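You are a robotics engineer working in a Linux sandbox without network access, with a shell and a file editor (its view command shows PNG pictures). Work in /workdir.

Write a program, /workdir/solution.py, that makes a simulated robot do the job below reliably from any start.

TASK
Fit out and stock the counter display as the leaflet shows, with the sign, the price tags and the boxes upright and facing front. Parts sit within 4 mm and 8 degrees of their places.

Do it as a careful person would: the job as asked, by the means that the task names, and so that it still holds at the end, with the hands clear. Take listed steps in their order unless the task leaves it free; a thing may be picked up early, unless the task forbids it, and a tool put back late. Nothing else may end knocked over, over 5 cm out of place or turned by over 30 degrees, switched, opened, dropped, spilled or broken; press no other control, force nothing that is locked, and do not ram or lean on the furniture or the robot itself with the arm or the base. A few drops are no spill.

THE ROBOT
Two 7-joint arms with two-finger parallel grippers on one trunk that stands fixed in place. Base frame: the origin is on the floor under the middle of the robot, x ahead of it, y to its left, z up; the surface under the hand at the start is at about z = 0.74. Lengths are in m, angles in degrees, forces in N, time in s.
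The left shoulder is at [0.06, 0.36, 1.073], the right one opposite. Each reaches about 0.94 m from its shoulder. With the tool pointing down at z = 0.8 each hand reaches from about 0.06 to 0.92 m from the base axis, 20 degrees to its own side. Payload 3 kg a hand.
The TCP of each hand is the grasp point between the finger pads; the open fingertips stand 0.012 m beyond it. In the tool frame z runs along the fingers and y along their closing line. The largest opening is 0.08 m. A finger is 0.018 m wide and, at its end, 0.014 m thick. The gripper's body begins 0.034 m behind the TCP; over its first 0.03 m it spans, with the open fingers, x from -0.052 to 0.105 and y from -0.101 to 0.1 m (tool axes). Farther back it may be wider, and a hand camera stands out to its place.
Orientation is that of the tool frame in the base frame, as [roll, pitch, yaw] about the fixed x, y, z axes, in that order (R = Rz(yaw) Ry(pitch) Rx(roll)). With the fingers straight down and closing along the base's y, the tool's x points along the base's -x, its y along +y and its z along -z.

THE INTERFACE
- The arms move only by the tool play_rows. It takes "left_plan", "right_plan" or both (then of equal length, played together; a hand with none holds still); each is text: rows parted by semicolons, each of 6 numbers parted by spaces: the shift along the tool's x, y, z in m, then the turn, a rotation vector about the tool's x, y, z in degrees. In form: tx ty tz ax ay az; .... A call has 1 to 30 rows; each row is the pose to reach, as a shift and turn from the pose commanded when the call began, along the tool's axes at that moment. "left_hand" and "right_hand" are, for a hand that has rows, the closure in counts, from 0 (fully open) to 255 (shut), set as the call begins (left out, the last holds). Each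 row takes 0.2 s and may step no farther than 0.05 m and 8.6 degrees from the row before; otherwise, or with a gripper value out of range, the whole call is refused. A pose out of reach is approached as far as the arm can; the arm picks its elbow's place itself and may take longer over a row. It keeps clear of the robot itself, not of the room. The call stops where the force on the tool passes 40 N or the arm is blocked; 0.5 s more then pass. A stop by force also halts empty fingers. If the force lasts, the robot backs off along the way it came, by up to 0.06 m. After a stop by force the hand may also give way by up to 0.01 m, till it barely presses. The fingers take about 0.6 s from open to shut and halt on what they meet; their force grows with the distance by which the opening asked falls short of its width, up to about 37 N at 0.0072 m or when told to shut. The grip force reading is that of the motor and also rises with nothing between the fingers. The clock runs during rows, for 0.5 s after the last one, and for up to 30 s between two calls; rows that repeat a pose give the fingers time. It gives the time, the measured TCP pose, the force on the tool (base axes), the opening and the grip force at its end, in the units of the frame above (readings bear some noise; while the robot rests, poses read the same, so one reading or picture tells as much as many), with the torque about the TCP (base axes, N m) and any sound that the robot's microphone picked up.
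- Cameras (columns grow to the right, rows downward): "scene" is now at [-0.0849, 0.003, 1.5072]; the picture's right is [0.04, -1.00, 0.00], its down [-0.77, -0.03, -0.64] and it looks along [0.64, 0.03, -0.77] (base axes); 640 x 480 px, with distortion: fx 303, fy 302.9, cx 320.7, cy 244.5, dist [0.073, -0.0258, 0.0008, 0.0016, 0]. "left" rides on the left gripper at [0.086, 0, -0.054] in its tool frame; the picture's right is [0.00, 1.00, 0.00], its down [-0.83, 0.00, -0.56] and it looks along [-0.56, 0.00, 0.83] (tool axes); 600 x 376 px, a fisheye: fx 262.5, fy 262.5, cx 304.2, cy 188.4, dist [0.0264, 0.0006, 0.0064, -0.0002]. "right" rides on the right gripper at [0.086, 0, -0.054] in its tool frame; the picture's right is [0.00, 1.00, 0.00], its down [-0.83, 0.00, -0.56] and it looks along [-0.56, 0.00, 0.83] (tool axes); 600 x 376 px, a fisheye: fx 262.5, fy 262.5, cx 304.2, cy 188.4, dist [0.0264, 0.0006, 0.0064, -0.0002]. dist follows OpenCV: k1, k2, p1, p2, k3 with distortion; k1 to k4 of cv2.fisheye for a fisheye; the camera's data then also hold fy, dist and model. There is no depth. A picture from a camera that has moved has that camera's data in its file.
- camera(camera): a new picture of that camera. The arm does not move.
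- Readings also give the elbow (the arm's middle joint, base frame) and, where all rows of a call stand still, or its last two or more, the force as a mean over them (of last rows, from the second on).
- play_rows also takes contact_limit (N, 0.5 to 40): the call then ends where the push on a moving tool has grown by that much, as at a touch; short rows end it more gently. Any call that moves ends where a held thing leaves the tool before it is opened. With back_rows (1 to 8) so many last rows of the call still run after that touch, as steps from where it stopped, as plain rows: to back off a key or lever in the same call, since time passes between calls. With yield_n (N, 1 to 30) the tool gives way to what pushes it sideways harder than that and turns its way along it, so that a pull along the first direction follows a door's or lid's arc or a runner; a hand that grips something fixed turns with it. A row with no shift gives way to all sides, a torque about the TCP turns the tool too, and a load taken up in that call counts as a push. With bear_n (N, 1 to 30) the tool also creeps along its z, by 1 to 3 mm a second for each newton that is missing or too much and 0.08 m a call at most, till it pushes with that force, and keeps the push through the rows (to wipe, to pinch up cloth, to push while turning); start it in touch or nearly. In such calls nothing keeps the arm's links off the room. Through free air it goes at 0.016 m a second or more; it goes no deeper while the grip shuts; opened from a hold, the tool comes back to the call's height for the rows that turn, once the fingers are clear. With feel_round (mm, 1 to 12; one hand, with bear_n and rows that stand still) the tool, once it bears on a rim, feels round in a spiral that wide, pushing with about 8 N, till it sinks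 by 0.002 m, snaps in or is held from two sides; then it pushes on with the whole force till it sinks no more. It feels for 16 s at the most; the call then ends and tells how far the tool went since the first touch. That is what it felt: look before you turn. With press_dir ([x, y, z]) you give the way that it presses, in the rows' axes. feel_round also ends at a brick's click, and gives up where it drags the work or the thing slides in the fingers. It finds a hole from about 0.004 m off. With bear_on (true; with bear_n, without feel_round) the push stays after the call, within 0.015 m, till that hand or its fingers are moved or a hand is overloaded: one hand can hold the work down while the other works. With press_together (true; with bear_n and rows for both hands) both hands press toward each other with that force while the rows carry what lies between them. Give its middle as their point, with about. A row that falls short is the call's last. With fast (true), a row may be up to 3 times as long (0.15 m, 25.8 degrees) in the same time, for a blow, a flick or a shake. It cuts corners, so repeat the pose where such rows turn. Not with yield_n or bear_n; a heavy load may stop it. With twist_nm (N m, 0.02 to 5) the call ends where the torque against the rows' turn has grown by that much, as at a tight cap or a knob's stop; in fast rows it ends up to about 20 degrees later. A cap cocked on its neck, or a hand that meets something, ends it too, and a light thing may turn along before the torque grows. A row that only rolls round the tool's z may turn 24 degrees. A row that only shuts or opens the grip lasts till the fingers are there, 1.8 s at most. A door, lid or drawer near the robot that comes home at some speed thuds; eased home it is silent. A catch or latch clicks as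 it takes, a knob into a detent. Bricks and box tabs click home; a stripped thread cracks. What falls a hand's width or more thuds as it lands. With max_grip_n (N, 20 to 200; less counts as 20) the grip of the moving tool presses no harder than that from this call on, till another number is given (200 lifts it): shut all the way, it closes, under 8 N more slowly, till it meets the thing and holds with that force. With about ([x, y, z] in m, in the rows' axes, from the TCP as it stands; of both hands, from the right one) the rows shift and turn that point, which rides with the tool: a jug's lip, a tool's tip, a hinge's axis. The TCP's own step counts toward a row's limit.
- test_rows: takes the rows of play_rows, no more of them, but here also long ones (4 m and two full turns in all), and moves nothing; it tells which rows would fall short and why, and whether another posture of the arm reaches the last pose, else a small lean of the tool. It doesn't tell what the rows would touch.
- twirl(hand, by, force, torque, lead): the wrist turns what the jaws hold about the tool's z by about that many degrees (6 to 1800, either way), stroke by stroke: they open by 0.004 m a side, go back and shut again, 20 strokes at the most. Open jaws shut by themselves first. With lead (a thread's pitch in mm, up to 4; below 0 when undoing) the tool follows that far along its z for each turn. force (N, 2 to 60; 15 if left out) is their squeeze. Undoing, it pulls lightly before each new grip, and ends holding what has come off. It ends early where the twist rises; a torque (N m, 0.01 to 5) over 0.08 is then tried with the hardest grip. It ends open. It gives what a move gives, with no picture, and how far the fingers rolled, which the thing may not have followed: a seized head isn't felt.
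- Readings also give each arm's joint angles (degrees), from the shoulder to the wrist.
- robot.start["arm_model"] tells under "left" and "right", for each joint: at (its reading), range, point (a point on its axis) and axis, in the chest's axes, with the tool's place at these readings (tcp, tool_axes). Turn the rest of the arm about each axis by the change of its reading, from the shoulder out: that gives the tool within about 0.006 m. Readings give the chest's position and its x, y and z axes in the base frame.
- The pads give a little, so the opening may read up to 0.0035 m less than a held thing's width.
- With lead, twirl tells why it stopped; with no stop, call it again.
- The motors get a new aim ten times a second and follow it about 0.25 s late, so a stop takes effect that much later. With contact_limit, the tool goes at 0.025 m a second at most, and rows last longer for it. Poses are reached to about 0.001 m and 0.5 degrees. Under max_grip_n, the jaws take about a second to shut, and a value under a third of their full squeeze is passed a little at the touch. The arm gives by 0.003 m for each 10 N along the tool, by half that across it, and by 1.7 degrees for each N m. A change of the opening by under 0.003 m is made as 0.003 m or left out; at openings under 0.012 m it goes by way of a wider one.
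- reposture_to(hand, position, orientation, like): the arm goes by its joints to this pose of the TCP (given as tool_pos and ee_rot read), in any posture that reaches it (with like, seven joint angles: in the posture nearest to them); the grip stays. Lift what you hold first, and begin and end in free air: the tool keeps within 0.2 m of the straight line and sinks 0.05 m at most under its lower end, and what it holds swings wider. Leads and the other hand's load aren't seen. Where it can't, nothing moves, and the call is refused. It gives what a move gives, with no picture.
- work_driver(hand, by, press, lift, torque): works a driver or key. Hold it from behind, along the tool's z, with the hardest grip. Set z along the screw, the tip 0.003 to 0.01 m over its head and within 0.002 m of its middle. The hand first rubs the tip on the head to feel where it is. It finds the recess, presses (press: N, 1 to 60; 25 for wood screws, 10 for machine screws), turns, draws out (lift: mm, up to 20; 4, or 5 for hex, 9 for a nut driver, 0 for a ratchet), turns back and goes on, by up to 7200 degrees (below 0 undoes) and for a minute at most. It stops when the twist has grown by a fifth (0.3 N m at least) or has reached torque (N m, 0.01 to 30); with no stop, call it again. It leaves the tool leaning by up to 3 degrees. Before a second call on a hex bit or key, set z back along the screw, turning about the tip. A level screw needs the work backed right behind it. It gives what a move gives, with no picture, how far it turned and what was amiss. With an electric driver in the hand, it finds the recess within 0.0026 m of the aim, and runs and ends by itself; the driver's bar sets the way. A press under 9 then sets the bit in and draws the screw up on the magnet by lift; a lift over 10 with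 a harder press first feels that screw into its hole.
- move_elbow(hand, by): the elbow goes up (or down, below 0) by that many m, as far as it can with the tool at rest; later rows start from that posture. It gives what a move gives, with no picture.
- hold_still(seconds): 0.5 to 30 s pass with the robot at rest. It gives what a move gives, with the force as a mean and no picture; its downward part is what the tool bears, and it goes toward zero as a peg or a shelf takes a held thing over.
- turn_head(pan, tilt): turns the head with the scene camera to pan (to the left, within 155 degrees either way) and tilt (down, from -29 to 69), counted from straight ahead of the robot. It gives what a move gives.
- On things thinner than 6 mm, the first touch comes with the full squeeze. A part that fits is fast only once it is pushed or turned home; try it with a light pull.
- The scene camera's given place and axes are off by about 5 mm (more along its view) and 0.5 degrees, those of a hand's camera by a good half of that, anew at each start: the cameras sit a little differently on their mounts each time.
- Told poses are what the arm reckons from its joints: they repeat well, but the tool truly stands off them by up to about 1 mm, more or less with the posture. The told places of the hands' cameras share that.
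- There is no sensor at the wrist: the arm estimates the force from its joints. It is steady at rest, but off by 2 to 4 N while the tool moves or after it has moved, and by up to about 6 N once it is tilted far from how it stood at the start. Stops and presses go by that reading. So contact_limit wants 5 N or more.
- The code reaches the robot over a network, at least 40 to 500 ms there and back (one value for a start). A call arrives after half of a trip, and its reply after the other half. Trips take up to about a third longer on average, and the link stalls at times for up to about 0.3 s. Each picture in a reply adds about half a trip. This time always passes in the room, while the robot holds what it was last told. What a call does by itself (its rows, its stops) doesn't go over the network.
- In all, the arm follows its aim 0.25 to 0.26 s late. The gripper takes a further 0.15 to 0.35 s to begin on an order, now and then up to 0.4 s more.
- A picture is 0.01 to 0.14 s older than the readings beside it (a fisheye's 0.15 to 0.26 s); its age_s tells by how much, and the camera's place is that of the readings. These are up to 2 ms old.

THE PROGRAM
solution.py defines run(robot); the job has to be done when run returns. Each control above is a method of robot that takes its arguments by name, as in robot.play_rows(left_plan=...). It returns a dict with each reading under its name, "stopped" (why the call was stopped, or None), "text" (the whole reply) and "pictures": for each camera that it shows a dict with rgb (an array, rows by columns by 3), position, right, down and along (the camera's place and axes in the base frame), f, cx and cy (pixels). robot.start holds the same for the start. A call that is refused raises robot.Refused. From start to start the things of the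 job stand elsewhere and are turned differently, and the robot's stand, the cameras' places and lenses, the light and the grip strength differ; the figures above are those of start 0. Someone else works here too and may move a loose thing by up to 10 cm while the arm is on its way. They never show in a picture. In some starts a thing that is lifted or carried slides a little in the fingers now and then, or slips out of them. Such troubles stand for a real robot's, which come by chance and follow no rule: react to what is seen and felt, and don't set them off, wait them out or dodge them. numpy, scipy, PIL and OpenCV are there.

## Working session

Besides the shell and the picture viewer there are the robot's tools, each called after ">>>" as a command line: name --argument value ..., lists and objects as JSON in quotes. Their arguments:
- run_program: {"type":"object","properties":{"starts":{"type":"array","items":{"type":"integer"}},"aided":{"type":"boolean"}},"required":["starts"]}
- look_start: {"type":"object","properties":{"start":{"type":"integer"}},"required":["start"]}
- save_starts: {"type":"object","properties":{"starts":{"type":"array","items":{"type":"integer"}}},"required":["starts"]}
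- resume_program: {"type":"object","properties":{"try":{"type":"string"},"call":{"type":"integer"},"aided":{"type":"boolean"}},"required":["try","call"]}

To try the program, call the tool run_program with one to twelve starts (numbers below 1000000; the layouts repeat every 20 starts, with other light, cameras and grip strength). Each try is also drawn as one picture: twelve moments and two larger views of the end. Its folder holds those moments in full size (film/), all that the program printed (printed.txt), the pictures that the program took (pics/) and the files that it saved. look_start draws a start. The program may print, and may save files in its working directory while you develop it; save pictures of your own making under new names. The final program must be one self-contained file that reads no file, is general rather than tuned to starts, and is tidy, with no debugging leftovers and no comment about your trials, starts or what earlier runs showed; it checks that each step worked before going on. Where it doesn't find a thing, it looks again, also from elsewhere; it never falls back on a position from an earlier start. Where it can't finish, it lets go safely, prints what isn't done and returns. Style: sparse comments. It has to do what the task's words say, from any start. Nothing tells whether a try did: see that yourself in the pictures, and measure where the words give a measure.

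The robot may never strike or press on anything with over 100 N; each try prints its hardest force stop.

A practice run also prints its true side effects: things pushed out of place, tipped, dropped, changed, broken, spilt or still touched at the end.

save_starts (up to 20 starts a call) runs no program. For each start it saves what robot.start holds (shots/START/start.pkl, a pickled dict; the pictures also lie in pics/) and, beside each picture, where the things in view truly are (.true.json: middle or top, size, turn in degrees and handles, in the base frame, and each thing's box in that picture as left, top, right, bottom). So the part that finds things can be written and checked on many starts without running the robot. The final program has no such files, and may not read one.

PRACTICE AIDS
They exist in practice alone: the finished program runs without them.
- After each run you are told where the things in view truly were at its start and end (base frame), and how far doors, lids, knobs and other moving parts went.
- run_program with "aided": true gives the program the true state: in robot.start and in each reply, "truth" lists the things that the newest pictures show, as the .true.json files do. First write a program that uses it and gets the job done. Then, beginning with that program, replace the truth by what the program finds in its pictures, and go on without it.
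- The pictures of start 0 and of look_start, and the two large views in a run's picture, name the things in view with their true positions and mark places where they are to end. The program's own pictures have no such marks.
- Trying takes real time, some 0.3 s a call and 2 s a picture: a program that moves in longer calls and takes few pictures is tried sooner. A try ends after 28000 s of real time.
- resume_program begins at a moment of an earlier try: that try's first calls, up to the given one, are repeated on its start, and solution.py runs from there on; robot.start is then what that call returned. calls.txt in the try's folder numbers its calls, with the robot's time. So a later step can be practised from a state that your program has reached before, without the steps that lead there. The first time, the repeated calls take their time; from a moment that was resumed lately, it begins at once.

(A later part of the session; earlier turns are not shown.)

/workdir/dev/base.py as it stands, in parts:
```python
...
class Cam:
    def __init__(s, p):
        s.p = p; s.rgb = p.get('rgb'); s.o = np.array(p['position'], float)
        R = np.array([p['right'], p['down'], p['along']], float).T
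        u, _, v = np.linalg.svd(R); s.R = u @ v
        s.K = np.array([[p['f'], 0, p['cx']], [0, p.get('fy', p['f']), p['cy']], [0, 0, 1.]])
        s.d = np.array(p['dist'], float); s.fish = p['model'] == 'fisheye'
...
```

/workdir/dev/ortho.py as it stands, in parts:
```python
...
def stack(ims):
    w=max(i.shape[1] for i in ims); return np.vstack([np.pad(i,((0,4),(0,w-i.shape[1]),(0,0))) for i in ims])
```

View /workdir/tmp/a.png

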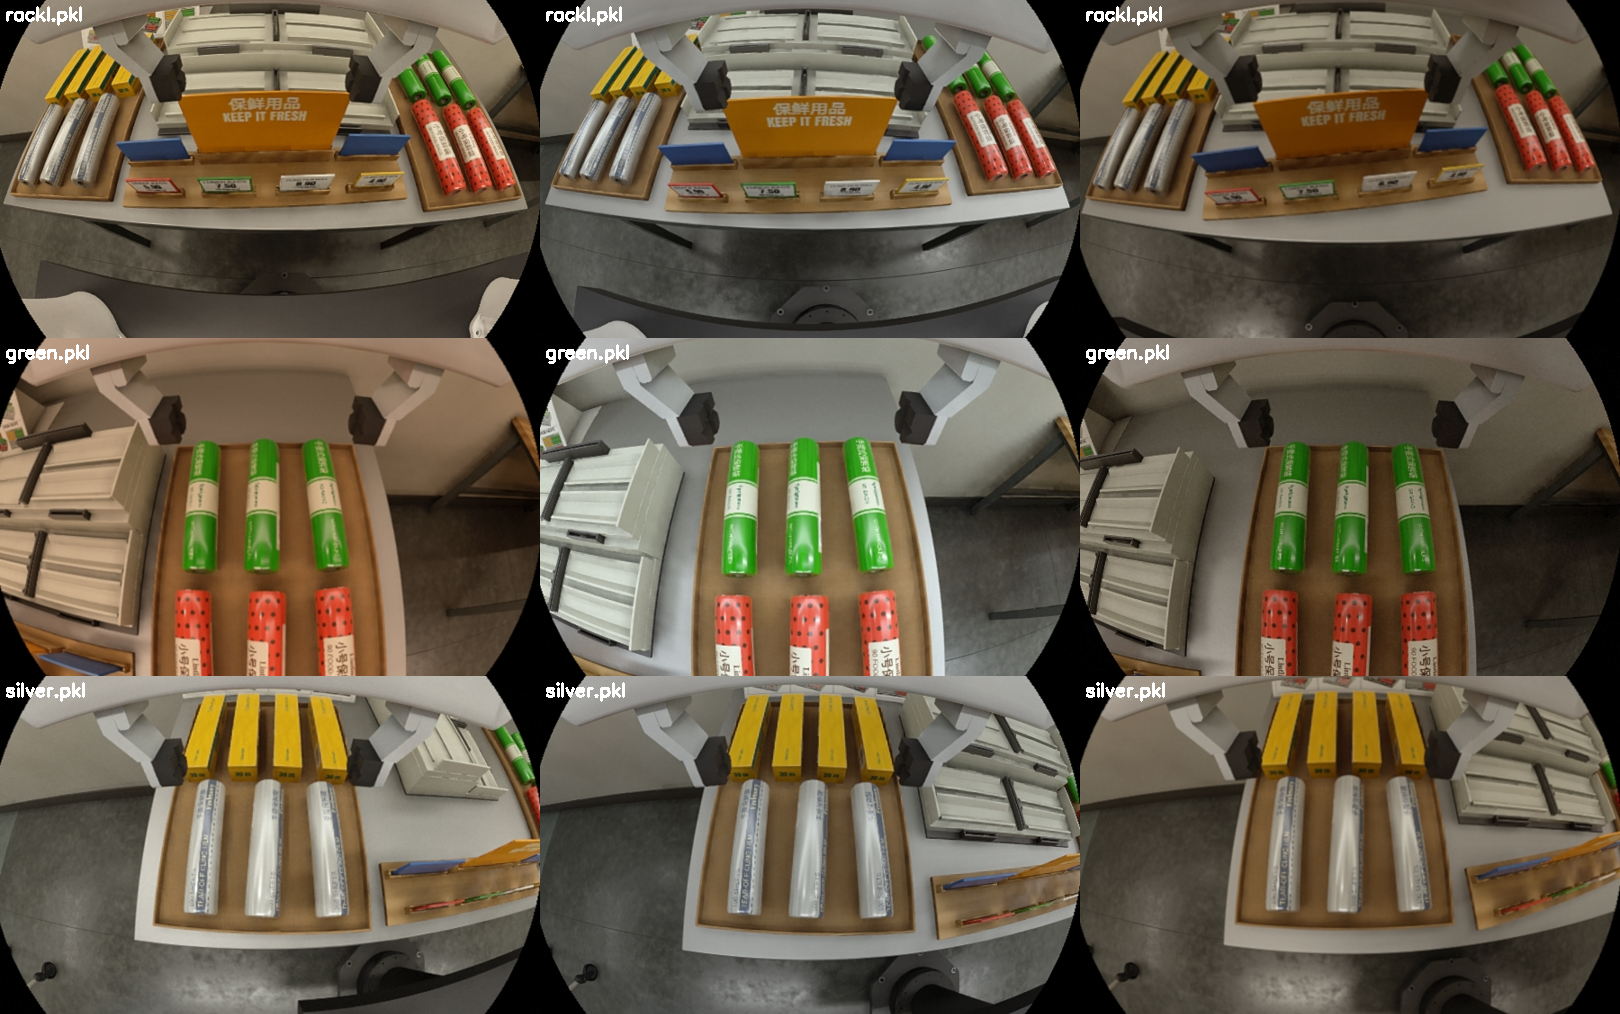

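```bash
mkdir -p /workdir/src && cd /workdir && cat > src/p1_model.py <<'E'
"""Fits out and stocks the counter display as its leaflet shows."""
from collections import namedtuple
from itertools import product

import cv2
import numpy as np
from numpy.linalg import inv, norm
from scipy.ndimage import gaussian_filter1d, map_coordinates
from scipy.spatial.transform import Rotation

MM = 0.001
DEG = np.pi / 180
TABLE = 0.74


# ---------------------------------------------------------------- geometry

def frame(p=(0, 0, 0), R=np.eye(3)):
    T = np.eye(4)
    T[:3, :3], T[:3, 3] = R, p
    return T


def shift(x=0, y=0, z=0):
    return frame((x, y, z))


def turn(axis, degrees):
    i = 'xyz'.index(axis)
    j, k = (i + 1) % 3, (i + 2) % 3
    T = np.eye(4)
    T[j, j] = T[k, k] = np.cos(degrees * DEG)
    T[k, j] = np.sin(degrees * DEG)
    T[j, k] = -T[k, j]
    return T


def nudge(d):
    return frame(d[:3], Rotation.from_rotvec(d[3:6]).as_matrix())


def offset(A, B):
    """Shift and rotation vector that lead from pose A to pose B, in A's axes."""
    T = inv(A) @ B
    return np.r_[T[:3, 3], Rotation.from_matrix(T[:3, :3]).as_rotvec()]


def blend(A, B, t):
    return A @ nudge(offset(A, B) * t)


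def apply(T, P):
    return np.asarray(P) @ T[:3, :3].T + T[:3, 3]


def unit(v):
    return v / (norm(v, axis=-1, keepdims=True) + 1e-12)


def heading(T):
    return np.arctan2(T[1, 0], T[0, 0]) / DEG


def level(T):
    return shift(*T[:3, 3]) @ turn('z', heading(T))


DOWN = turn('y', 180)

# A box, or if round a cylinder along its x axis.
Solid = namedtuple('Solid', 'pose half round', defaults=[False])


def block(x0, x1, y0, y1, z0, z1):
    lo, hi = np.array([x0, y0, z0]) * MM, np.array([x1, y1, z1]) * MM
    return Solid(frame((lo + hi) / 2), abs(hi - lo) / 2)


def placed(T, solids):
    return [s._replace(pose=T @ s.pose) for s in solids]


# ---------------------------------------------------------------- the kit
# A thing's x runs along it, its z up, and its printed front faces -y.

Kind = namedtuple('Kind', 'name form colour half')


def kind(name, form, colour, *size):
    return Kind(name, form, colour, tuple(s * MM / 2 for s in size))


DIVIDER = kind('divider', 'plate', 'blue', 110, 4, 68)
SIGN = kind('sign', 'plate', 'orange', 200, 3, 150)
TAGS = {c: kind(c + ' tag', 'plate', c, 72, 3, 58) for c in ('yellow', 'green', 'white', 'red')}
BOX = kind('box', 'box', 'yellow', 200, 45, 45)
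GREEN, RED, SILVER = (kind(c + ' roll', 'roll', c, 200, 46, 46) for c in ('green', 'red', 'silver'))


class Thing:
    def __init__(self, kind, pose):
        self.kind, self.pose = kind, pose

    @property
    def solid(self):
        return Solid(self.pose, np.array(self.kind.half), self.kind.form == 'roll')


# The display's x runs to the right, its y to the back and its z up from the table; in mm.
LOWER, UPPER = (-73.1, 25), (74.7, 85)
LOWER_TAGS, UPPER_TAGS, SIGN_SLOT = (-145.6, 10), (2.2, 70), (147.1, 85)
BAY = 112.5

HOLDERS = [block(-6, 6, y - 60, y + 60, z, z + 15) for y, z in (LOWER, UPPER)]
HOLDERS += [block(x - 41, x + 41, y - 5.5, y + 5.5, z, z + 15)
            for x in (-BAY, BAY) for y, z in (LOWER_TAGS, UPPER_TAGS)]
HOLDERS += [block(-105, 105, SIGN_SLOT[0] - 5.5, SIGN_SLOT[0] + 5.5, 85, 115)]
BASE = [block(-222, 222, -153.5, 153.5, 0, 10)]
TIERS = [block(-222, 222, -140, -4, 10, 25), block(-222, 222, -4, 153, 10, 70),
         block(-222, 222, 8.3, 153, 70, 85)]
WALLS = [block(s * 218.5, s * 222, y - 64, y + 64, z, z + 30) for s in (-1, 1) for y, z in (LOWER, UPPER)]
DISPLAY = HOLDERS + BASE + TIERS + WALLS

Place = namedtuple('Place', 'name kind pose rests_on')


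def leaflet_steps():
    """The places of all parts on the display, in the leaflet's order."""
    steps = []

    def add(name, kind, x, y, foot, yaw=0, rests_on=()):
        pose = shift(x * MM, y * MM, foot * MM + kind.half[2]) @ turn('z', yaw)
        steps.append(Place(name, kind, pose, rests_on))

    def pair(name, kind, x, tier, spread):
        add(name + ', back', kind, x, tier[0] + spread, tier[1])
        add(name + ', front', kind, x, tier[0] - spread, tier[1])

    def top_roll(kind, x, tier):
        add(kind.name + ', top', kind, x, tier[0], tier[1] + 34,
            rests_on=(kind.name + ', back', kind.name + ', front'))

    add('upper divider', DIVIDER, 0, *UPPER, yaw=90)
    add('lower divider', DIVIDER, 0, *LOWER, yaw=90)
    add('sign', SIGN, 0, *SIGN_SLOT)
    for colour, x, row in (('yellow', -BAY, UPPER_TAGS), ('green', BAY, UPPER_TAGS),
                           ('white', -BAY, LOWER_TAGS), ('red', BAY, LOWER_TAGS)):
        add(colour + ' tag', TAGS[colour], x, *row)
    pair('box', BOX, -BAY, UPPER, 30.5)
    for side, y in (('back', 30.5), ('front', -30.5)):
        add('box, top ' + side, BOX, -BAY, UPPER[0] + y, UPPER[1] + 45, rests_on=('box, ' + side,))
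    pair(GREEN.name, GREEN, BAY, UPPER, 31)
    top_roll(GREEN, BAY, UPPER)
    pair(RED.name, RED, BAY, LOWER, 31)
    pair(SILVER.name, SILVER, -BAY, LOWER, 31)
    top_roll(RED, BAY, LOWER)
    top_roll(SILVER, -BAY, LOWER)
    return steps


# ---------------------------------------------------------------- the hand

CAMERA = frame((0.086, 0, -0.054), np.array([[0, 1, 0], [-0.8264, 0, -0.563], [-0.563, 0, 0.8264]]).T)
PALM = [block(-20, 20, -101, 101, -66, -34), block(-31, 31, -103, 103, -110, -66)]
WRIST = [block(20, 113, -16, 16, -110, -45), block(-53, -20, -16, 16, -85, -45),
         block(-25, 25, -103, 103, -155, -110), block(-46, 46, -46, 46, -260, -110)]


def fingers(opening):
    y = opening / MM / 2
    return [block(-w, w, s * y, s * (y + thick), z0, z1) for s in (-1, 1)
            for w, thick, z0, z1 in ((9, 14.5, -7, 12), (9, 17.5, -12, -7), (10, 21, -18, -12), (11, 26, -34, -18))]


def hand_solids(opening):
    return fingers(opening) + PALM + WRIST

E
cat > src/p2_vision.py <<'E'

# ---------------------------------------------------------------- pictures

def ramp(x, zero, one):
    return np.clip((x - zero) / (one - zero), 0, 1)


def white_point(rgb):
    """The colour of the bright grey surfaces in a picture."""
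    px = rgb[::3, ::3].reshape(-1, 3).astype(float)
    px = px[(px.max(1) > 60) & (px.max(1) < 245)]
    tint = np.ones(3)
    for limit in (0.35, 0.2, 0.12):
        q = px / tint
        grey = px[1 - q.min(1) / q.max(1) < limit]
        if len(grey) < 50:
            return np.full(3, 170.0)
        grey = grey[grey.sum(1) >= np.median(grey.sum(1))]
        tint = np.median(grey / grey.mean(1, keepdims=True), 0)
    return tint * np.percentile(grey.mean(1), 70)


# Hue from and to in degrees, and the saturations at which the colour begins and is sure.
HUES = {'red': (-15, 20, 0.25, 0.42), 'orange': (27, 41.5, 0.72, 0.85), 'yellow': (41, 60, 0.3, 0.45),
        'green': (72, 165, 0.22, 0.38), 'blue': (200, 245, 0.25, 0.42), 'wood': (22, 40, 0.18, 0.32)}


class View:
    """A picture with its camera."""

    def __init__(self, picture, mount=np.eye(4), white=None):
        u, _, v = np.linalg.svd(np.array([picture['right'], picture['down'], picture['along']], float).T)
        self.told = frame(picture['position'], u @ v)
        self.pose = self.told @ mount
        self.focal = np.array([picture['f'], picture.get('fy', picture['f'])])
        self.centre = np.array([picture['cx'], picture['cy']])
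        self.dist = np.array(picture['dist'], float)
        self.fisheye = picture['model'] == 'fisheye'
        self.white = white_point(picture['rgb']) if white is None else white
        self.rgb = cv2.GaussianBlur((picture['rgb'] / self.white).astype(np.float32), (0, 0), 0.6)
        self.hsv = cv2.cvtColor(self.rgb, cv2.COLOR_RGB2HSV)
        self.usable = np.zeros(self.rgb.shape[:2], np.uint8)
        self.usable[3:-3, 3:-3] = 1
        if self.fisheye:
            rows, cols = np.indices(self.usable.shape)
            self.usable[np.hypot(cols - self.centre[0], rows - self.centre[1]) > 1.06 * self.focal[0]] = 0

    @property
    def eye(self):
        return self.pose[:3, 3]

    def project(self, P):
        q = (P - self.eye) @ self.pose[:3, :3]
        k = self.dist
        if self.fisheye:
            r = np.hypot(q[..., 0], q[..., 1]) + 1e-12
            t = np.arctan2(r, q[..., 2])
            xy = q[..., :2] * (t * np.polyval([*k[::-1], 1], np.minimum(t * t, 2.5)) / r)[..., None]
        else:
            x, y = np.moveaxis(q[..., :2] / np.maximum(q[..., 2:], 1e-3), -1, 0)
            r2 = np.minimum(x * x + y * y, 2.5)
            grow = np.polyval([k[4], k[1], k[0], 1], r2)
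            xy = np.stack([x * grow + 2 * k[2] * x * y + k[3] * (r2 + 2 * x * x),
                           y * grow + 2 * k[3] * x * y + k[2] * (r2 + 2 * y * y)], -1)
        return xy * self.focal + self.centre

    def cover(self, solids, margin=2.5 * MM):
        """Marks the pixels that these solids fill as unusable."""
        for s in solids:
            grid = np.array(list(product(np.linspace(-1, 1, 5), repeat=3))) * (s.half + margin)
            uv = np.clip(self.project(apply(s.pose, grid)), -2000, 2000)
            cv2.fillConvexPoly(self.usable, cv2.convexHull(uv.round().astype(np.int32)), 0)

    def sample(self, image, uv):
        return map_coordinates(image, [uv[..., 1], uv[..., 0]], order=1)

    def shows(self, P, solids=()):
        return (self.sample(self.usable.astype(np.float32), self.project(P)) > 0.99) & ~hidden(P, self.eye, solids)

    def colour(self, name):
        """How surely each pixel has this colour, from 0 to 1."""
        hue, sat, value = np.moveaxis(self.hsv, -1, 0)
        if name == 'dark':
            return ramp(value, 0.55, 0.35)
        if name in ('white', 'silver'):
            return np.maximum(ramp(sat, 0.27, 0.15) * ramp(value, 0.25, 0.4), self.colour('blue'))
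        first, last, faint, strong = HUES[name]
        hue = (hue + 60) % 360 - 60
        found = ramp(hue, first - 2, first + 2) * ramp(hue, last + 2, last - 2) * ramp(sat, faint, strong)
        if name == 'wood':
            found = found * ramp(sat, 0.88, 0.78)
        return found * ramp(value, 0.08, 0.16)


def hidden(P, eye, solids):
    """Which of the points lie behind one of the solids."""
    out = np.zeros(len(P), bool)
    for s in solids:
        back = inv(s.pose)
        p, half = apply(back, P), s.half - 0.4 * MM
        d = apply(back, eye) - p + 1e-12
        a, b = (-half - p) / d, (half - p) / d
        enter, leave = np.minimum(a, b).max(1).clip(0, 1), np.maximum(a, b).min(1).clip(0, 1)
        hit = enter < leave
        if s.round:
            t = np.clip(-(p * d)[:, 1:].sum(1) / (d * d)[:, 1:].sum(1), enter, leave)
            hit &= norm((p + t[:, None] * d)[:, 1:], axis=1) < half[1]
        out |= hit
    return out


# ---------------------------------------------------------------- fitting models to edges

def outline(solid, eye, creases=False):
    """Points on a solid's visible edges, with their tangents and outward normals."""
    e, half, axes = apply(inv(solid.pose), eye), solid.half, np.eye(3)
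    step = max(norm(np.maximum(abs(e) - half, 0)) / 70, 0.7 * MM)
    parts = []

    def line(middle, axis, normal):
        n = max(int(2 * half[axis] / step), 2)
        along = np.linspace(-1, 1, n) * max(half[axis] - 0.6 * step, 0.2 * half[axis])
        parts.append([middle + np.outer(along, axes[axis]), np.tile(axes[axis], (n, 1)), np.tile(normal, (n, 1))])

    def radial(angle):
        return np.stack([0 * angle, np.cos(angle), np.sin(angle)], -1)

    if solid.round:
        facing, span = np.arctan2(e[2], e[1]), np.arccos(min(half[1] / norm(e[1:]), 1))
        for s in (-1, 1):
            line(half[1] * radial(facing + s * span), 0, radial(facing + s * span))
            angle = np.arange(-np.pi, np.pi, step / half[1])
            near = abs(angle) < span
            keep = near if s * e[0] < half[0] else ~near | creases
            out = radial(facing + angle[keep])
            parts.append([s * half * axes[0] + half[1] * out, np.cross(axes[0], out), out + s * axes[0]])
    else:
        for a, sb, sc in product(range(3), (-1, 1), (-1, 1)):
            b, c = (a + 1) % 3, (a + 2) % 3
            faces = int(sb * e[b] > half[b]) + int(sc * e[c] > half[c])
            if faces == 1 or (faces == 2 and creases):
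                normal = sb * axes[b] + sc * axes[c]
                line(normal * half, a, normal)
    if not parts:
        return np.zeros((3, 0, 3))
    P, tangent, normal = (np.concatenate(x) for x in zip(*parts))
    return apply(solid.pose, P), tangent @ solid.pose[:3, :3].T, normal @ solid.pose[:3, :3].T


# Model points; the pixels they move outward per metre; the pixels to the edge found; its weight.
Edges = namedtuple('Edges', 'P slope miss weight')


def find_edges(view, solids, blockers, reach, style='colour', creases=False):
    P, tangent, normal = (np.concatenate(x) for x in zip(*[outline(s, view.eye, creases) for s in solids]))
    uv = view.project(P)
    jac = np.stack([(view.project(P + 1e-5 * a) - uv) / 1e-5 for a in np.eye(3)], -1)
    along = np.einsum('nij,nj->ni', jac, tangent)
    across = unit(along)[:, ::-1] * [1, -1]
    slope = np.einsum('ni,nij->nj', across, jac)
    side = np.where((slope * normal).sum(1, keepdims=True) < 0, -1, 1)
    keep = view.shows(P, blockers) & (norm(along, axis=1) > 0.3 * norm(slope, axis=1))
    P, uv, across, slope = P[keep], uv[keep], (across * side)[keep], (slope * side)[keep]
    if not len(P):
        return Edges(P, slope, np.zeros(0), np.zeros(0))

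    s = np.arange(-reach - 1.5, reach + 1.51, 0.25)
    probes = uv[:, None] + s[:, None] * across[:, None]
    r, g, b = (gaussian_filter1d(view.sample(view.rgb[..., c], probes), 2, order=1) * 4 for c in range(3))
    light = (r + g + b) / 3
    if style == 'colour':
        strength = np.sqrt((r - g) ** 2 + ((r + g) / 2 - b) ** 2 + (0.6 * light) ** 2)
    else:
        strength = light if style == 'dark' else abs(light)
    left, mid, right = strength[:, 4:-6], strength[:, 5:-5], strength[:, 6:-4]
    peaks = np.where((mid >= left) & (mid > right), mid, 0)
    best = np.arange(len(P)), (peaks * np.exp(-0.5 * (s[5:-5] / reach) ** 2)).argmax(1)
    bend = np.minimum(left[best] - 2 * mid[best] + right[best], -1e-9)
    miss = s[5:-5][best[1]] + 0.25 * np.clip(0.5 * (left[best] - right[best]) / bend, -1, 1)
    return Edges(P, slope, miss, ramp(peaks[best], 0.015, 0.06))


def leverage(edges, T):
    """How the edge points move in the picture with a small shift and turn of frame T."""
    return np.c_[edges.slope @ T[:3, :3], np.cross(edges.P - T[:3, 3], edges.slope) @ T[:3, :3]]


def robust_step(J, miss, weight, sigma, drift, scale):
    """A Gauss-Newton step that heeds the prior, from which the values have drifted so far."""
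    step = np.zeros(len(sigma))
    for width in (3 * scale, 1.5 * scale, scale, scale):
        w = weight / (1 + ((miss - J @ step) / width) ** 2) ** 2 / 1.5 ** 2
        H = J.T @ (J * w[:, None]) + np.diag(sigma ** -2.0)
        step = np.linalg.solve(H, J.T @ (w * miss) - drift / sigma ** 2)
    return step, np.sqrt(np.diag(inv(H)))


def spread(x, y, z, roll, pitch, yaw):
    return np.maximum([x * MM, y * MM, z * MM, roll * DEG, pitch * DEG, yaw * DEG], 1e-6)


# The pose; the share of the visible outline that met an edge; how many points did; the standard errors.
Fit = namedtuple('Fit', 'pose support count error')


def fit_pose(edges_at, start, sigma, reaches):
    pose, sigma, fringe = start, np.r_[sigma, 0.4], 0.0
    for reach in reaches:
        edges = edges_at(pose, reach)
        J = np.c_[leverage(edges, pose), np.ones(len(edges.P))]
        drift = np.r_[offset(start, pose), 0]
        step, error = robust_step(J, edges.miss, edges.weight, sigma, drift, reach / 2.5)
        pose, fringe = pose @ nudge(step), step[6]
    met = (abs(edges.miss - J @ step) < 1.0) & (edges.weight > 0.3)
    return Fit(pose, met.sum() / max(len(met), 1), met.sum(), error[:6])


def join(edge_sets):
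    return Edges(*(np.concatenate(x) for x in zip(*edge_sets)))


def fit_thing(views, thing, blockers, sigma, reaches=(4, 3, 2, 2), creases=False):
    def edges_at(pose, reach):
        solid = thing.solid._replace(pose=pose)
        return join([find_edges(v, [solid], blockers, reach, creases=creases) for v in views])
    return fit_pose(edges_at, thing.pose, sigma, reaches)


def display_edges(view, pose, blockers, reach):
    blockers = placed(pose, DISPLAY) + blockers
    return join([find_edges(view, placed(pose, HOLDERS + BASE), blockers, reach, 'dark'),
                 find_edges(view, placed(pose, TIERS + WALLS), blockers, reach, 'light')])


def fit_display(view, pose, blockers, sigma, reaches=(3, 2, 1.5)):
    return fit_pose(lambda T, reach: display_edges(view, T, blockers, reach), pose, sigma, reaches)


def calibrate(views, pose, blockers):
    """Fits the display's pose and the hand cameras' mounts to (hand, view) pairs."""
    hands = ('left', 'right')
    sigma = np.r_[spread(30, 30, 1, 0, 0, 5), np.tile(spread(2.5, 2.5, 4, 0.3, 0.3, 0.3), 2),
                  np.full(3 * len(views), 0.4 * MM), 0.4]
    x = np.zeros(len(sigma))
    for reach in (10, 7, 5, 3, 2, 1.5, 1.5):
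        rows, found = [], []
        for n, (hand, view) in enumerate(views):
            m, own = 6 + 6 * hands.index(hand), 18 + 3 * n
            view.pose = frame(x[own:own + 3]) @ view.told @ nudge(x[m:m + 6])
            edges = display_edges(view, pose @ nudge(x), blockers, reach)
            J = np.zeros((len(edges.P), len(x)))
            J[:, :6] = leverage(edges, pose @ nudge(x))
            J[:, m:m + 6] = -leverage(edges, view.pose)
            J[:, own:own + 3], J[:, -1] = -edges.slope, 1
            rows.append(J)
            found.append(edges)
        J, edges = np.concatenate(rows), join(found)
        step, error = robust_step(J, edges.miss, edges.weight, sigma, x, reach / 2.5)
        x[:-1] += step[:-1]
    met = (abs(edges.miss - J @ step) < 1.0) & (edges.weight > 0.3)
    mounts = {hand: nudge(x[6 + 6 * i:]) for i, hand in enumerate(hands)}
    return Fit(pose @ nudge(x), met.mean(), met.sum(), error[:6]), mounts


# ---------------------------------------------------------------- searching by colour

def sweep(view, probes, centre, extent, cell, yaws):
    """Scores level poses about centre. Each probe is (image, points, weight); returns poses, best first."""
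    n = int(extent / cell)
    pad = int(max(norm(points[:, :2], axis=1).max() for _, points, _ in probes) / cell) + 1
    ticks = np.arange(-n - pad, n + pad + 1) * cell
    x, y = np.meshgrid(centre[0] + ticks, centre[1] + ticks, indexing='ij')
    score, seen = np.zeros((len(yaws), 2 * n + 1, 2 * n + 1), np.float32), {}
    for image, points, weight in probes:
        layers = {}
        for z in set(points[:, 2]):
            if z not in seen:
                seen[z] = view.project(np.dstack([x, y, np.full(x.shape, centre[2] + z)])).astype(np.float32)
            layers[z] = cv2.remap(np.float32(image * view.usable), seen[z], None, cv2.INTER_LINEAR)
            layers[z] *= weight / len(points)
        for total, yaw in zip(score, yaws):
            cells = np.round(apply(turn('z', yaw), points)[:, :2] / cell).astype(int) + pad
            for (i, j), z in zip(cells, points[:, 2]):
                total += layers[z][i:i + 2 * n + 1, j:j + 2 * n + 1]
    best, which = score.max(0), score.argmax(0)
    size = 2 * int(0.015 / cell) + 1
    peaks = np.argwhere((best >= cv2.dilate(best, np.ones((size, size)))) & (best > 0.1))
    peaks = sorted(map(tuple, peaks), key=lambda p: -best[p])[:40]
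    return [(best[p], shift(centre[0] + (p[0] - n) * cell, centre[1] + (p[1] - n) * cell, centre[2])
             @ turn('z', yaws[which[p]])) for p in peaks]


def grid(xs, ys, zs):
    return np.array(list(product(xs, ys, zs)), float) * MM


def both(values):
    return [s * v for v in values for s in (-1, 1)]


def spot_display(view):
    """Likely poses of the display, from its dark holders on light tiers."""
    dark = view.colour('dark')
    bars = [apply(s.pose, np.outer(np.linspace(-0.8, 0.8, 7), s.half * (s.half == s.half.max())) + s.half * [0, 0, 0.6])
            for s in HOLDERS]
    floors = [grid(both([25, 70, 120, 170, 205]), [y - 45, y - 25, y + 25, y + 45], [z]) for y, z in (LOWER, UPPER)]
    probes = [(dark, np.concatenate(bars).round(4), 1), (view.colour('white') * (1 - dark) - 1, np.concatenate(floors), 1.5)]
    return sweep(view, probes, (0.65, 0, TABLE), 0.45, 4 * MM, np.arange(0, 360, 3))


def colour_probes(view, kind):
    """What a thing of this kind should look like, inside and just around it."""
    a, b, c = np.array(kind.half) / MM
    own = view.colour(kind.colour)
    if kind.form == 'plate':
        around = np.r_[grid(both([a + 5]), [0], [0, c - 6]), grid([-a / 2, 0, a / 2], [0], [c + 10])]
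        if kind in (SIGN, DIVIDER):
            return [(own, grid(np.linspace(5 - a, a - 5, 9), [0], [c - 5, c / 2, 25 - c]), 1), (own, around, -1)]
        bare = (1 - view.colour('wood')) * (1 - view.colour('orange'))
        rim = np.r_[grid(np.linspace(3 - a, a - 3, 9), [0], [c - 1]), grid(both([a - 1.5]), [0], [0, c / 2])]
        face = grid(np.linspace(8 - a, a - 8, 7), [0], [0, c / 2])
        return [(own, rim, 0.6), (bare, face, 0.4), (own if kind.colour != 'white' else bare, around, -1)]
    if kind.form == 'box':
        inside = grid(np.linspace(5 - a, a - 5, 9), [6 - b, 0, b - 6], [c])
        around = np.r_[grid(np.linspace(-80, 80, 5), both([b + 12]), [c]), grid(both([a + 12]), [-12, 0, 12], [c])]
        return [(own, inside, 1), (own, around, -0.7)]
    along = both([10, 35, 60, 75, 92]) if kind == SILVER else both([60, 75, 92])
    inside = grid(along, [-15, 0, 15], [8])
    around = np.r_[grid(np.linspace(-85, 85, 5), both([b + 9]), [0]), grid(both([a + 10]), [-10, 0, 10], [15])]
    return [(own, inside, 1), (own, around, -1)]

E
cat > dev/lib.py <<'E'
import sys,pickle,glob,time
for f in sorted(glob.glob('/workdir/src/p*.py')): exec(compile(open(f).read(),f,'exec'))
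np.set_printoptions(precision=2,suppress=True,linewidth=170)
def load(f): return pickle.load(open(f,'rb'))
def tpose(t): return shift(*t['centre'])@turn('z',t['yaw'])
def tool_of(st,h): return frame(st[h+'_tool_pos'],Rotation.from_euler('xyz',st[h+'_ee_rot'],degrees=True).as_matrix())
def hand_of(name): return 'right' if name in('red','green','dr0','dr1','dr2','rackr') else 'left'
def dview(n,name,mounts=None):
    p=load(f'/workdir/data/{n}/{name}.pkl')
    if name=='scene': return View(p)
    h=hand_of(name); v=View(p,mounts[h] if mounts else np.eye(4)); v.cover(placed(tool_of(p['state'],h),fingers(0.08)+PALM)); return v
KN={'header sign':SIGN,'shelf divider':DIVIDER,'mini cling film box':BOX,'mini cling film roll':SILVER,'snack bag roll':RED,**{c+' price tag':k for c,k in TAGS.items()}}
def truth(n): return load(f'/workdir/data/{n}/start.pkl')['truth']
def tdisp(TT):
    t=[t for t in TT if t['name']=='counter display'][0]; T=tpose(t); T[2,3]=TABLE; return T
def draw(v,solids,blockers=(),sc=2,creases=True,flip=True,col=(0,0,255),im=None):
    if im is None:
        im=(np.clip(v.rgb*(0.6+0.4*v.usable[...,None])*190,0,255)).astype(np.uint8)[:,:,::-1]
        im=cv2.resize(im,None,fx=sc,fy=sc,interpolation=cv2.INTER_CUBIC)
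    for s in solids:
        P=outline(s,v.eye,creases)[0]
        if len(P):
            for u in (v.project(P[~hidden(P,v.eye,blockers)])+0.5)*sc-0.5:
                if abs(u).max()<5000: cv2.circle(im,(int(round(u[0])),int(round(u[1]))),1,col,-1)
    return np.ascontiguousarray(im[::-1,::-1]) if flip and v.fisheye else im
def tile(ims,cols,out='/workdir/tmp/a.png'):
    h=max(i.shape[0] for i in ims);w=max(i.shape[1] for i in ims)
    M=np.zeros(((len(ims)+cols-1)//cols*h,cols*w,3),np.uint8)
    for k,i in enumerate(ims): M[k//cols*h:k//cols*h+i.shape[0],k%cols*w:k%cols*w+i.shape[1]]=i
    cv2.imwrite(out,M)
E
cat > tmp/t1.py <<'E'
exec(open('/workdir/dev/lib.py').read())
out={}
for n in range(20):
    TT=truth(n); D=tdisp(TT); t0=time.time(); v=dview(n,'scene'); c=spot_display(v); t1=time.time()
    vs=[(hand_of(k),dview(n,k)) for k in('dl0','dl1','dl2','dr0','dr1','dr2')]
    f,m=calibrate(vs,c[0][1],[]); out[n]=(f.pose,m)
    o=offset(D,c[0][1]); e=offset(D,f.pose)
    print(n,'%.2f %.2f'%(c[0][0],c[1][0] if len(c)>1 else 0),o[:2]/MM,round(o[5]/DEG),'|',e[:3]/MM,round(e[5]/DEG,1),'%.2f'%f.support,f.count,m['left'][:3,3]/MM,m['right'][:3,3]/MM,'%.1f %.1f'%(t1-t0,time.time()-t1))
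pickle.dump(out,open('tmp/cal.pkl','wb'))
E
python3 tmp/t1.py
```

```text
0 0.87 0.41 [-0.88  7.02] 2 | [ 1.36 -0.47 -0.5 ] 0.0 0.80 4575 [-1.14 -1.83  0.62] [ 3.41  2.19 -7.42] 0.4 0.8
1 0.72 0.38 [-5.72 -3.51] 2 | [-0.39  1.08  0.41] 0.4 0.76 4026 [5.71 0.15 0.43] [-0.64  3.13 -2.93] 0.3 0.8
2 0.69 0.43 [ 4.09 -4.93] 1 | [-0.3   0.46 -0.01] -0.6 0.75 3970 [ 4.94  1.6  -2.8 ] [-3.15 -1.32 -0.74] 0.3 0.8
3 0.65 0.45 [ -4. -25.] 0 | [  2.06 -14.28  -0.62] 0.6 0.31 1694 [-0.84  2.83  0.63] [-2.49  1.03  1.25] 0.3 0.9
4 0.41 0.26 [ -9. -14.] 0 | [ 1.44 -7.29  0.24] 0.2 0.41 2173 [ 2.16 -2.36 -0.96] [-2.04 -0.73 -4.91] 0.3 0.8
5 0.38 0.26 [-10.09   4.82] 1 | [ 0.09 -0.45  0.68] -0.3 0.75 3973 [-0.    0.34 -2.42] [0.77 3.24 0.17] 0.3 0.8
6 0.69 0.35 [-6.89 -6.12] 1 | [0.86 1.42 0.64] 0.5 0.79 4169 [ 4.84  0.13 -0.01] [ 1.41 -1.71 -1.12] 0.3 0.8
7 0.94 0.54 [-11.1   -2.61] 1 | [-0.39  0.48 -0.58] 0.2 0.75 4242 [ 0.88  0.38 -4.76] [-0.39  1.96 -4.22] 0.3 0.8
8 0.79 0.42 [15.41 -1.87] -1 | [ 1.71 -1.28  0.45] -0.2 0.74 4248 [ 3.72 -0.11 -4.39] [-0.69 -0.2   0.29] 0.3 0.8
9 0.54 0.35 [11. -1.] 0 | [-0.01 -0.92 -0.32] -0.0 0.79 4177 [-0.05 -1.05 -2.25] [-1.54  1.03  1.41] 0.3 0.8
10 0.58 0.35 [-1.05  0.95] 0 | [ 0.03  0.63 -0.02] 0.5 0.78 4111 [ 2.77  0.3  -2.69] [-2.4  -2.81 -3.05] 0.3 0.8
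11 0.42 0.28 [ 4.1  -5.93] -2 | [-0.61 -0.96 -0.59] -0.5 0.81 4269 [ 0.34  0.13 -4.54] [-3.53  2.87 -0.1 ] 0.3 0.9
12 0.60 0.31 [-12.35  12.66] 0 | [1.07 6.95 1.5 ] 0.4 0.32 1713 [ 1.35 -0.11  7.24] [ 5.   -3.92  3.18] 0.3 0.8
13 0.67 0.39 [-10.04  -0.48] 0 | [0.09 0.61 0.64] -0.2 0.77 4103 [ 1.97  0.83 -1.89] [-1.56 -3.37 -0.75] 0.3 0.8
14 0.40 0.30 [-5.93 -4.1 ] 1 | [0.41 0.88 0.04] -0.1 0.81 4225 [ 1.75 -1.01 -4.07] [-0.71 -1.3  -3.32] 0.3 0.8
15 0.53 0.28 [-10.05   2.83] 1 | [-0.31  0.49  0.47] -0.2 0.74 3887 [2.61 0.38 3.36] [-2.64  1.93 -2.01] 0.3 0.8
16 0.59 0.33 [-7.68 -9.27] -1 | [ 0.39 -0.45 -0.7 ] -0.4 0.79 4159 [ 5.79  1.84 -2.  ] [-0.68  2.51  6.33] 0.3 0.8
17 0.53 0.29 [-8.83 15.56] 0 | [-1.43 12.28  1.08] 0.7 0.33 1731 [ 2.38 -0.17  6.91] [ 2.27  0.84 -1.67] 0.3 0.8
18 0.65 0.42 [-3.15  2.84] 0 | [-0.03  0.16  0.68] 0.7 0.75 3952 [ 2.12 -0.65  1.24] [-3.06 -1.61 -7.2 ] 0.3 0.9
19 0.40 0.31 [  2.28 -15.96] 1 | [ 2.69 -9.89  0.37] 0.1 0.38 2073 [-0.64  1.09 -3.28] [-1.89 -1.73 -0.24] 0.3 0.8
```

```bash
cd /workdir && cat > tmp/t2.py <<'E'
exec(open('/workdir/dev/lib.py').read())
cal=load('tmp/cal.pkl'); ims=[]
for n,k in ((16,'green'),(16,'dl1'),(1,'dl1'),(0,'dr1')):
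    v=dview(n,k,cal[n][1]); T=tool_of(load(f'data/{n}/{k}.pkl')['state'],hand_of(k)); v.usable[:]=1; v.rgb=v.rgb**0.6
    im=draw(v,placed(T,[block(-9,9,s*40,s*54.5,-7,12) for s in(-1,1)]),sc=4)
    ims.append(im[:560,400:2000][::1,::1])
tile([cv2.resize(i,None,fx=.62,fy=.62,interpolation=cv2.INTER_AREA) for i in ims],2)
E
python3 tmp/t2.py
```

```text
(no output)
```

View /workdir/tmp/a.png

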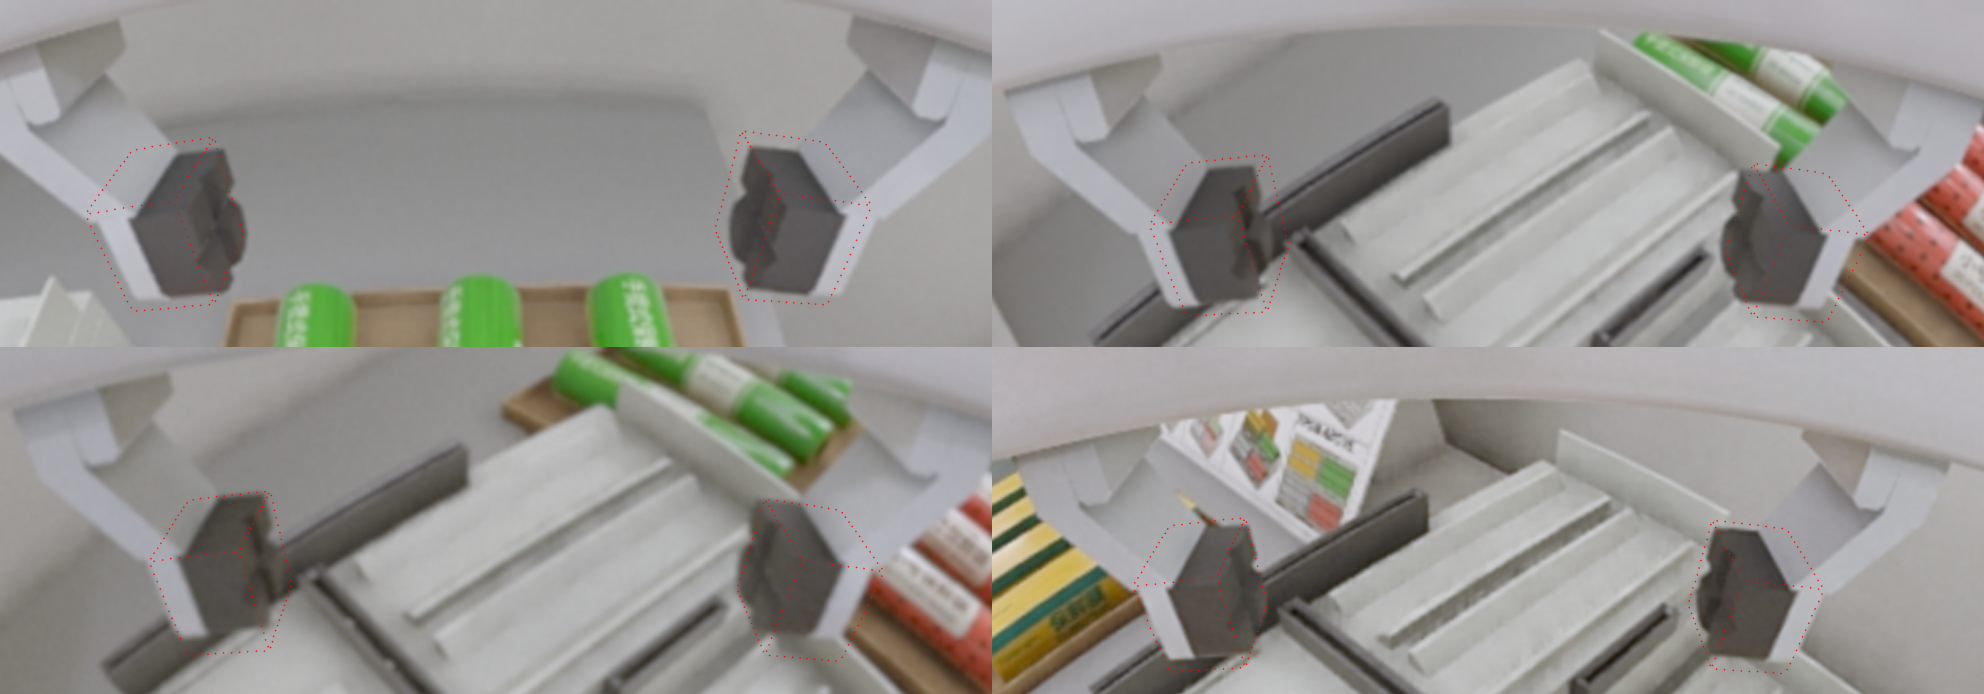

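```bash
cd /workdir && python3 - <<'E'
s=open('src/p2_vision.py').read()
s=s.replace("""            return ramp(value, 0.55, 0.35)
""","""            return ramp(value / (cv2.morphologyEx(value, cv2.MORPH_CLOSE, np.ones((21, 21))) + 0.02), 0.75, 0.5)
""")
s=s.replace('''def spot_display(view):
    """Likely poses of the display, from its dark holders on light tiers."""''','''def spot_display(view, near=None):
    """Likely poses of the display, from its dark holders on light tiers."""''')
s=s.replace("""    return sweep(view, probes, (0.65, 0, TABLE), 0.45, 4 * MM, np.arange(0, 360, 3))
""","""    if near is None:
        return sweep(view, probes, (0.65, 0, TABLE), 0.45, 4 * MM, np.arange(0, 360, 3))
    return sweep(view, probes, near[:3, 3], 0.05, 2 * MM, heading(near) + np.arange(-6, 6.1, 1))
""")
open('src/p2_vision.py','w').write(s)
E
cat > tmp/t1.py <<'E'
exec(open('/workdir/dev/lib.py').read())
out={}
for n in range(20):
    TT=truth(n); D=tdisp(TT); v=dview(n,'scene'); c=spot_display(v)
    vs=[(hand_of(k),dview(n,k)) for k in('dl0','dl1','dl2','dr0','dr1','dr2')]
    c2=spot_display(vs[1][1],c[0][1])
    f,m=calibrate(vs,c2[0][1],[]); out[n]=(f.pose,m,[v.pose for h,v in vs])
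    o=offset(D,c2[0][1]); e=offset(D,f.pose)
    print(n,'%.2f %.2f'%(c[0][0],c[1][0] if len(c)>1 else 0),o[:2]/MM,round(o[5]/DEG),'|',e[:3]/MM,round(e[5]/DEG,1),'%.2f'%f.support,f.count,m['left'][:3,3]/MM,m['right'][:3,3]/MM)
pickle.dump(out,open('tmp/cal.pkl','wb'))
E
python3 tmp/t1.py
cat > tmp/t3.py <<'E'
exec(open('/workdir/dev/lib.py').read())
cal=load('tmp/cal.pkl')
# pad faces from calibrated mounts
p=np.array([-8.5,8.5,0,8,-6.5,11.])
data=[]
for n in range(20):
    for k in ('dl0','dl1','boxes','dr0','dr1','green'):
        q=load(f'data/{n}/{k}.pkl'); h=hand_of(k); data.append((View(q,cal[n][1][h]),tool_of(q['state'],h),n,h))
for reach in (6,4,4,4):
    J=[];m=[];w=[];tag=[]
    for v,T,n,h in data:
        for s in(-1,1):
            e=find_edges(v,placed(T,[block(p[0],p[1],s*(40+p[2]),s*(40+p[3]),p[4],p[5])]),[],reach,'dark')
            L=apply(inv(T),e.P)/MM; L[:,1]=abs(L[:,1])-40; g=e.slope@T[:3,:3]*MM*[1,s,1]
            on=np.stack([abs(L[:,i//2]-p[i])<1e-3 for i in range(6)],1)
            J.append(on*np.repeat(g,2,1)); m.append(e.miss); w.append(e.weight); tag+= [tuple(np.where(o)[0]) for o in on]
    J,m,w=map(np.concatenate,(J,m,w))
    st,_=robust_step(J,m,w,np.full(6,.1),p-[-8.5,8.5,0,8,-6.5,11.],reach/2); r=m-J@st; p=p+st
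print(p)
for t in sorted(set(tag)):
    k=np.array([x==t for x in tag]); print(t,k.sum(),np.percentile(r[k],[10,25,50,75,90]),w[k].mean())
E
python3 tmp/t3.py
```

```text
0 0.87 0.49 [5.02 0.91] 0 | [ 1.36 -0.48 -0.5 ] 0.0 0.80 4574 [-1.13 -1.83  0.62] [ 3.42  2.19 -7.42]
1 0.79 0.42 [ 6.41 -4.46] 0 | [-0.39  1.08  0.41] 0.4 0.76 4026 [5.71 0.15 0.43] [-0.64  3.13 -2.93]
2 0.70 0.42 [ 2.12 -6.96] -1 | [-0.3   0.46 -0.01] -0.6 0.75 3970 [ 4.94  1.6  -2.8 ] [-3.14 -1.32 -0.74]
3 0.72 0.49 [-2. -5.] 0 | [-1.34  0.22  0.26] 0.6 0.74 3900 [3.49 1.12 2.26] [1.73 1.58 0.32]
4 0.60 0.39 [3. 2.] 1 | [-0.74 -0.58 -0.39] 0.2 0.79 4166 [ 0.81 -2.   -4.31] [-0.53  1.17 -2.65]
5 0.64 0.40 [-0.02  1.  ] 0 | [ 0.09 -0.45  0.68] -0.3 0.75 3975 [ 0.    0.34 -2.42] [0.78 3.23 0.17]
6 0.70 0.47 [3.   0.05] 1 | [0.86 1.43 0.65] 0.5 0.79 4173 [ 4.84  0.13 -0.01] [ 1.41 -1.75 -1.12]
7 0.94 0.44 [-0.96  1.03] 0 | [-0.39  0.48 -0.58] 0.2 0.75 4242 [ 0.89  0.38 -4.76] [-0.39  1.96 -4.22]
8 0.87 0.45 [-0.16 -6.08] 0 | [ 0.93 -0.7   0.37] -0.2 0.80 4610 [ 3.59 -0.7  -4.6 ] [-0.12  0.62  1.39]
9 0.61 0.38 [1. 1.] 0 | [-0.01 -0.92 -0.32] -0.0 0.79 4177 [-0.05 -1.05 -2.25] [-1.54  1.03  1.41]
10 0.75 0.42 [ 3.05 -0.84] 1 | [ 0.03  0.63 -0.02] 0.5 0.78 4111 [ 2.77  0.3  -2.69] [-2.4  -2.81 -3.05]
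11 0.56 0.42 [ 0.03 -2.  ] 0 | [-0.61 -0.96 -0.59] -0.5 0.81 4269 [ 0.33  0.13 -4.54] [-3.54  2.87 -0.1 ]
12 0.73 0.40 [1.1  1.94] -1 | [0.06 0.59 0.68] -0.2 0.76 4067 [ 2.46 -0.82 -1.07] [-1.63  4.41  1.3 ]
13 0.76 0.43 [-0.05 -1.  ] 0 | [0.09 0.61 0.64] -0.2 0.77 4103 [ 1.97  0.83 -1.89] [-1.56 -3.37 -0.75]
14 0.60 0.39 [1.96 2.03] 1 | [0.41 0.88 0.04] -0.1 0.81 4225 [ 1.75 -1.01 -4.07] [-0.71 -1.3  -3.32]
15 0.70 0.40 [ 4.05 -2.93] 0 | [-0.31  0.49  0.47] -0.2 0.74 3887 [2.62 0.38 3.36] [-2.64  1.93 -2.01]
16 0.69 0.40 [ 4.17 -4.86] 0 | [ 0.39 -0.44 -0.7 ] -0.4 0.79 4157 [ 5.78  1.84 -2.  ] [-0.68  2.52  6.33]
17 0.71 0.41 [-2.21  3.89] 0 | [-1.08  0.4   0.21] 0.3 0.75 3932 [ 0.16 -0.77 -1.43] [-0.1   1.32 -0.4 ]
18 0.63 0.41 [0.95 1.05] 1 | [-0.03  0.16  0.68] 0.7 0.75 3952 [ 2.11 -0.65  1.24] [-3.07 -1.61 -7.2 ]
19 0.60 0.41 [1.96 2.03] 1 | [ 0.33 -0.77 -0.22] 0.3 0.78 4146 [-0.16 -0.7  -2.47] [ 2.43  1.18 -6.22]
[-8.79  8.06 -0.17  8.94 -6.23  9.65]
(np.int64(0), np.int64(2)) 2511 [-3.8  -2.28 -0.34  1.42  2.61] 0.85980105
(np.int64(0), np.int64(4)) 1434 [-2.19 -0.99  0.32  1.74  2.6 ] 0.91749704
(np.int64(1), np.int64(3)) 2511 [-2.62 -1.32  0.21  2.19  3.42] 0.8124758
(np.int64(1), np.int64(5)) 1434 [-3.61 -2.45 -1.07  0.39  1.72] 0.87259257
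(np.int64(2), np.int64(5)) 2674 [-3.53 -1.93  0.04  1.95  3.25] 0.7860125
(np.int64(3), np.int64(4)) 2674 [-2.92 -2.05 -0.4   1.16  2.44] 0.95594156
```

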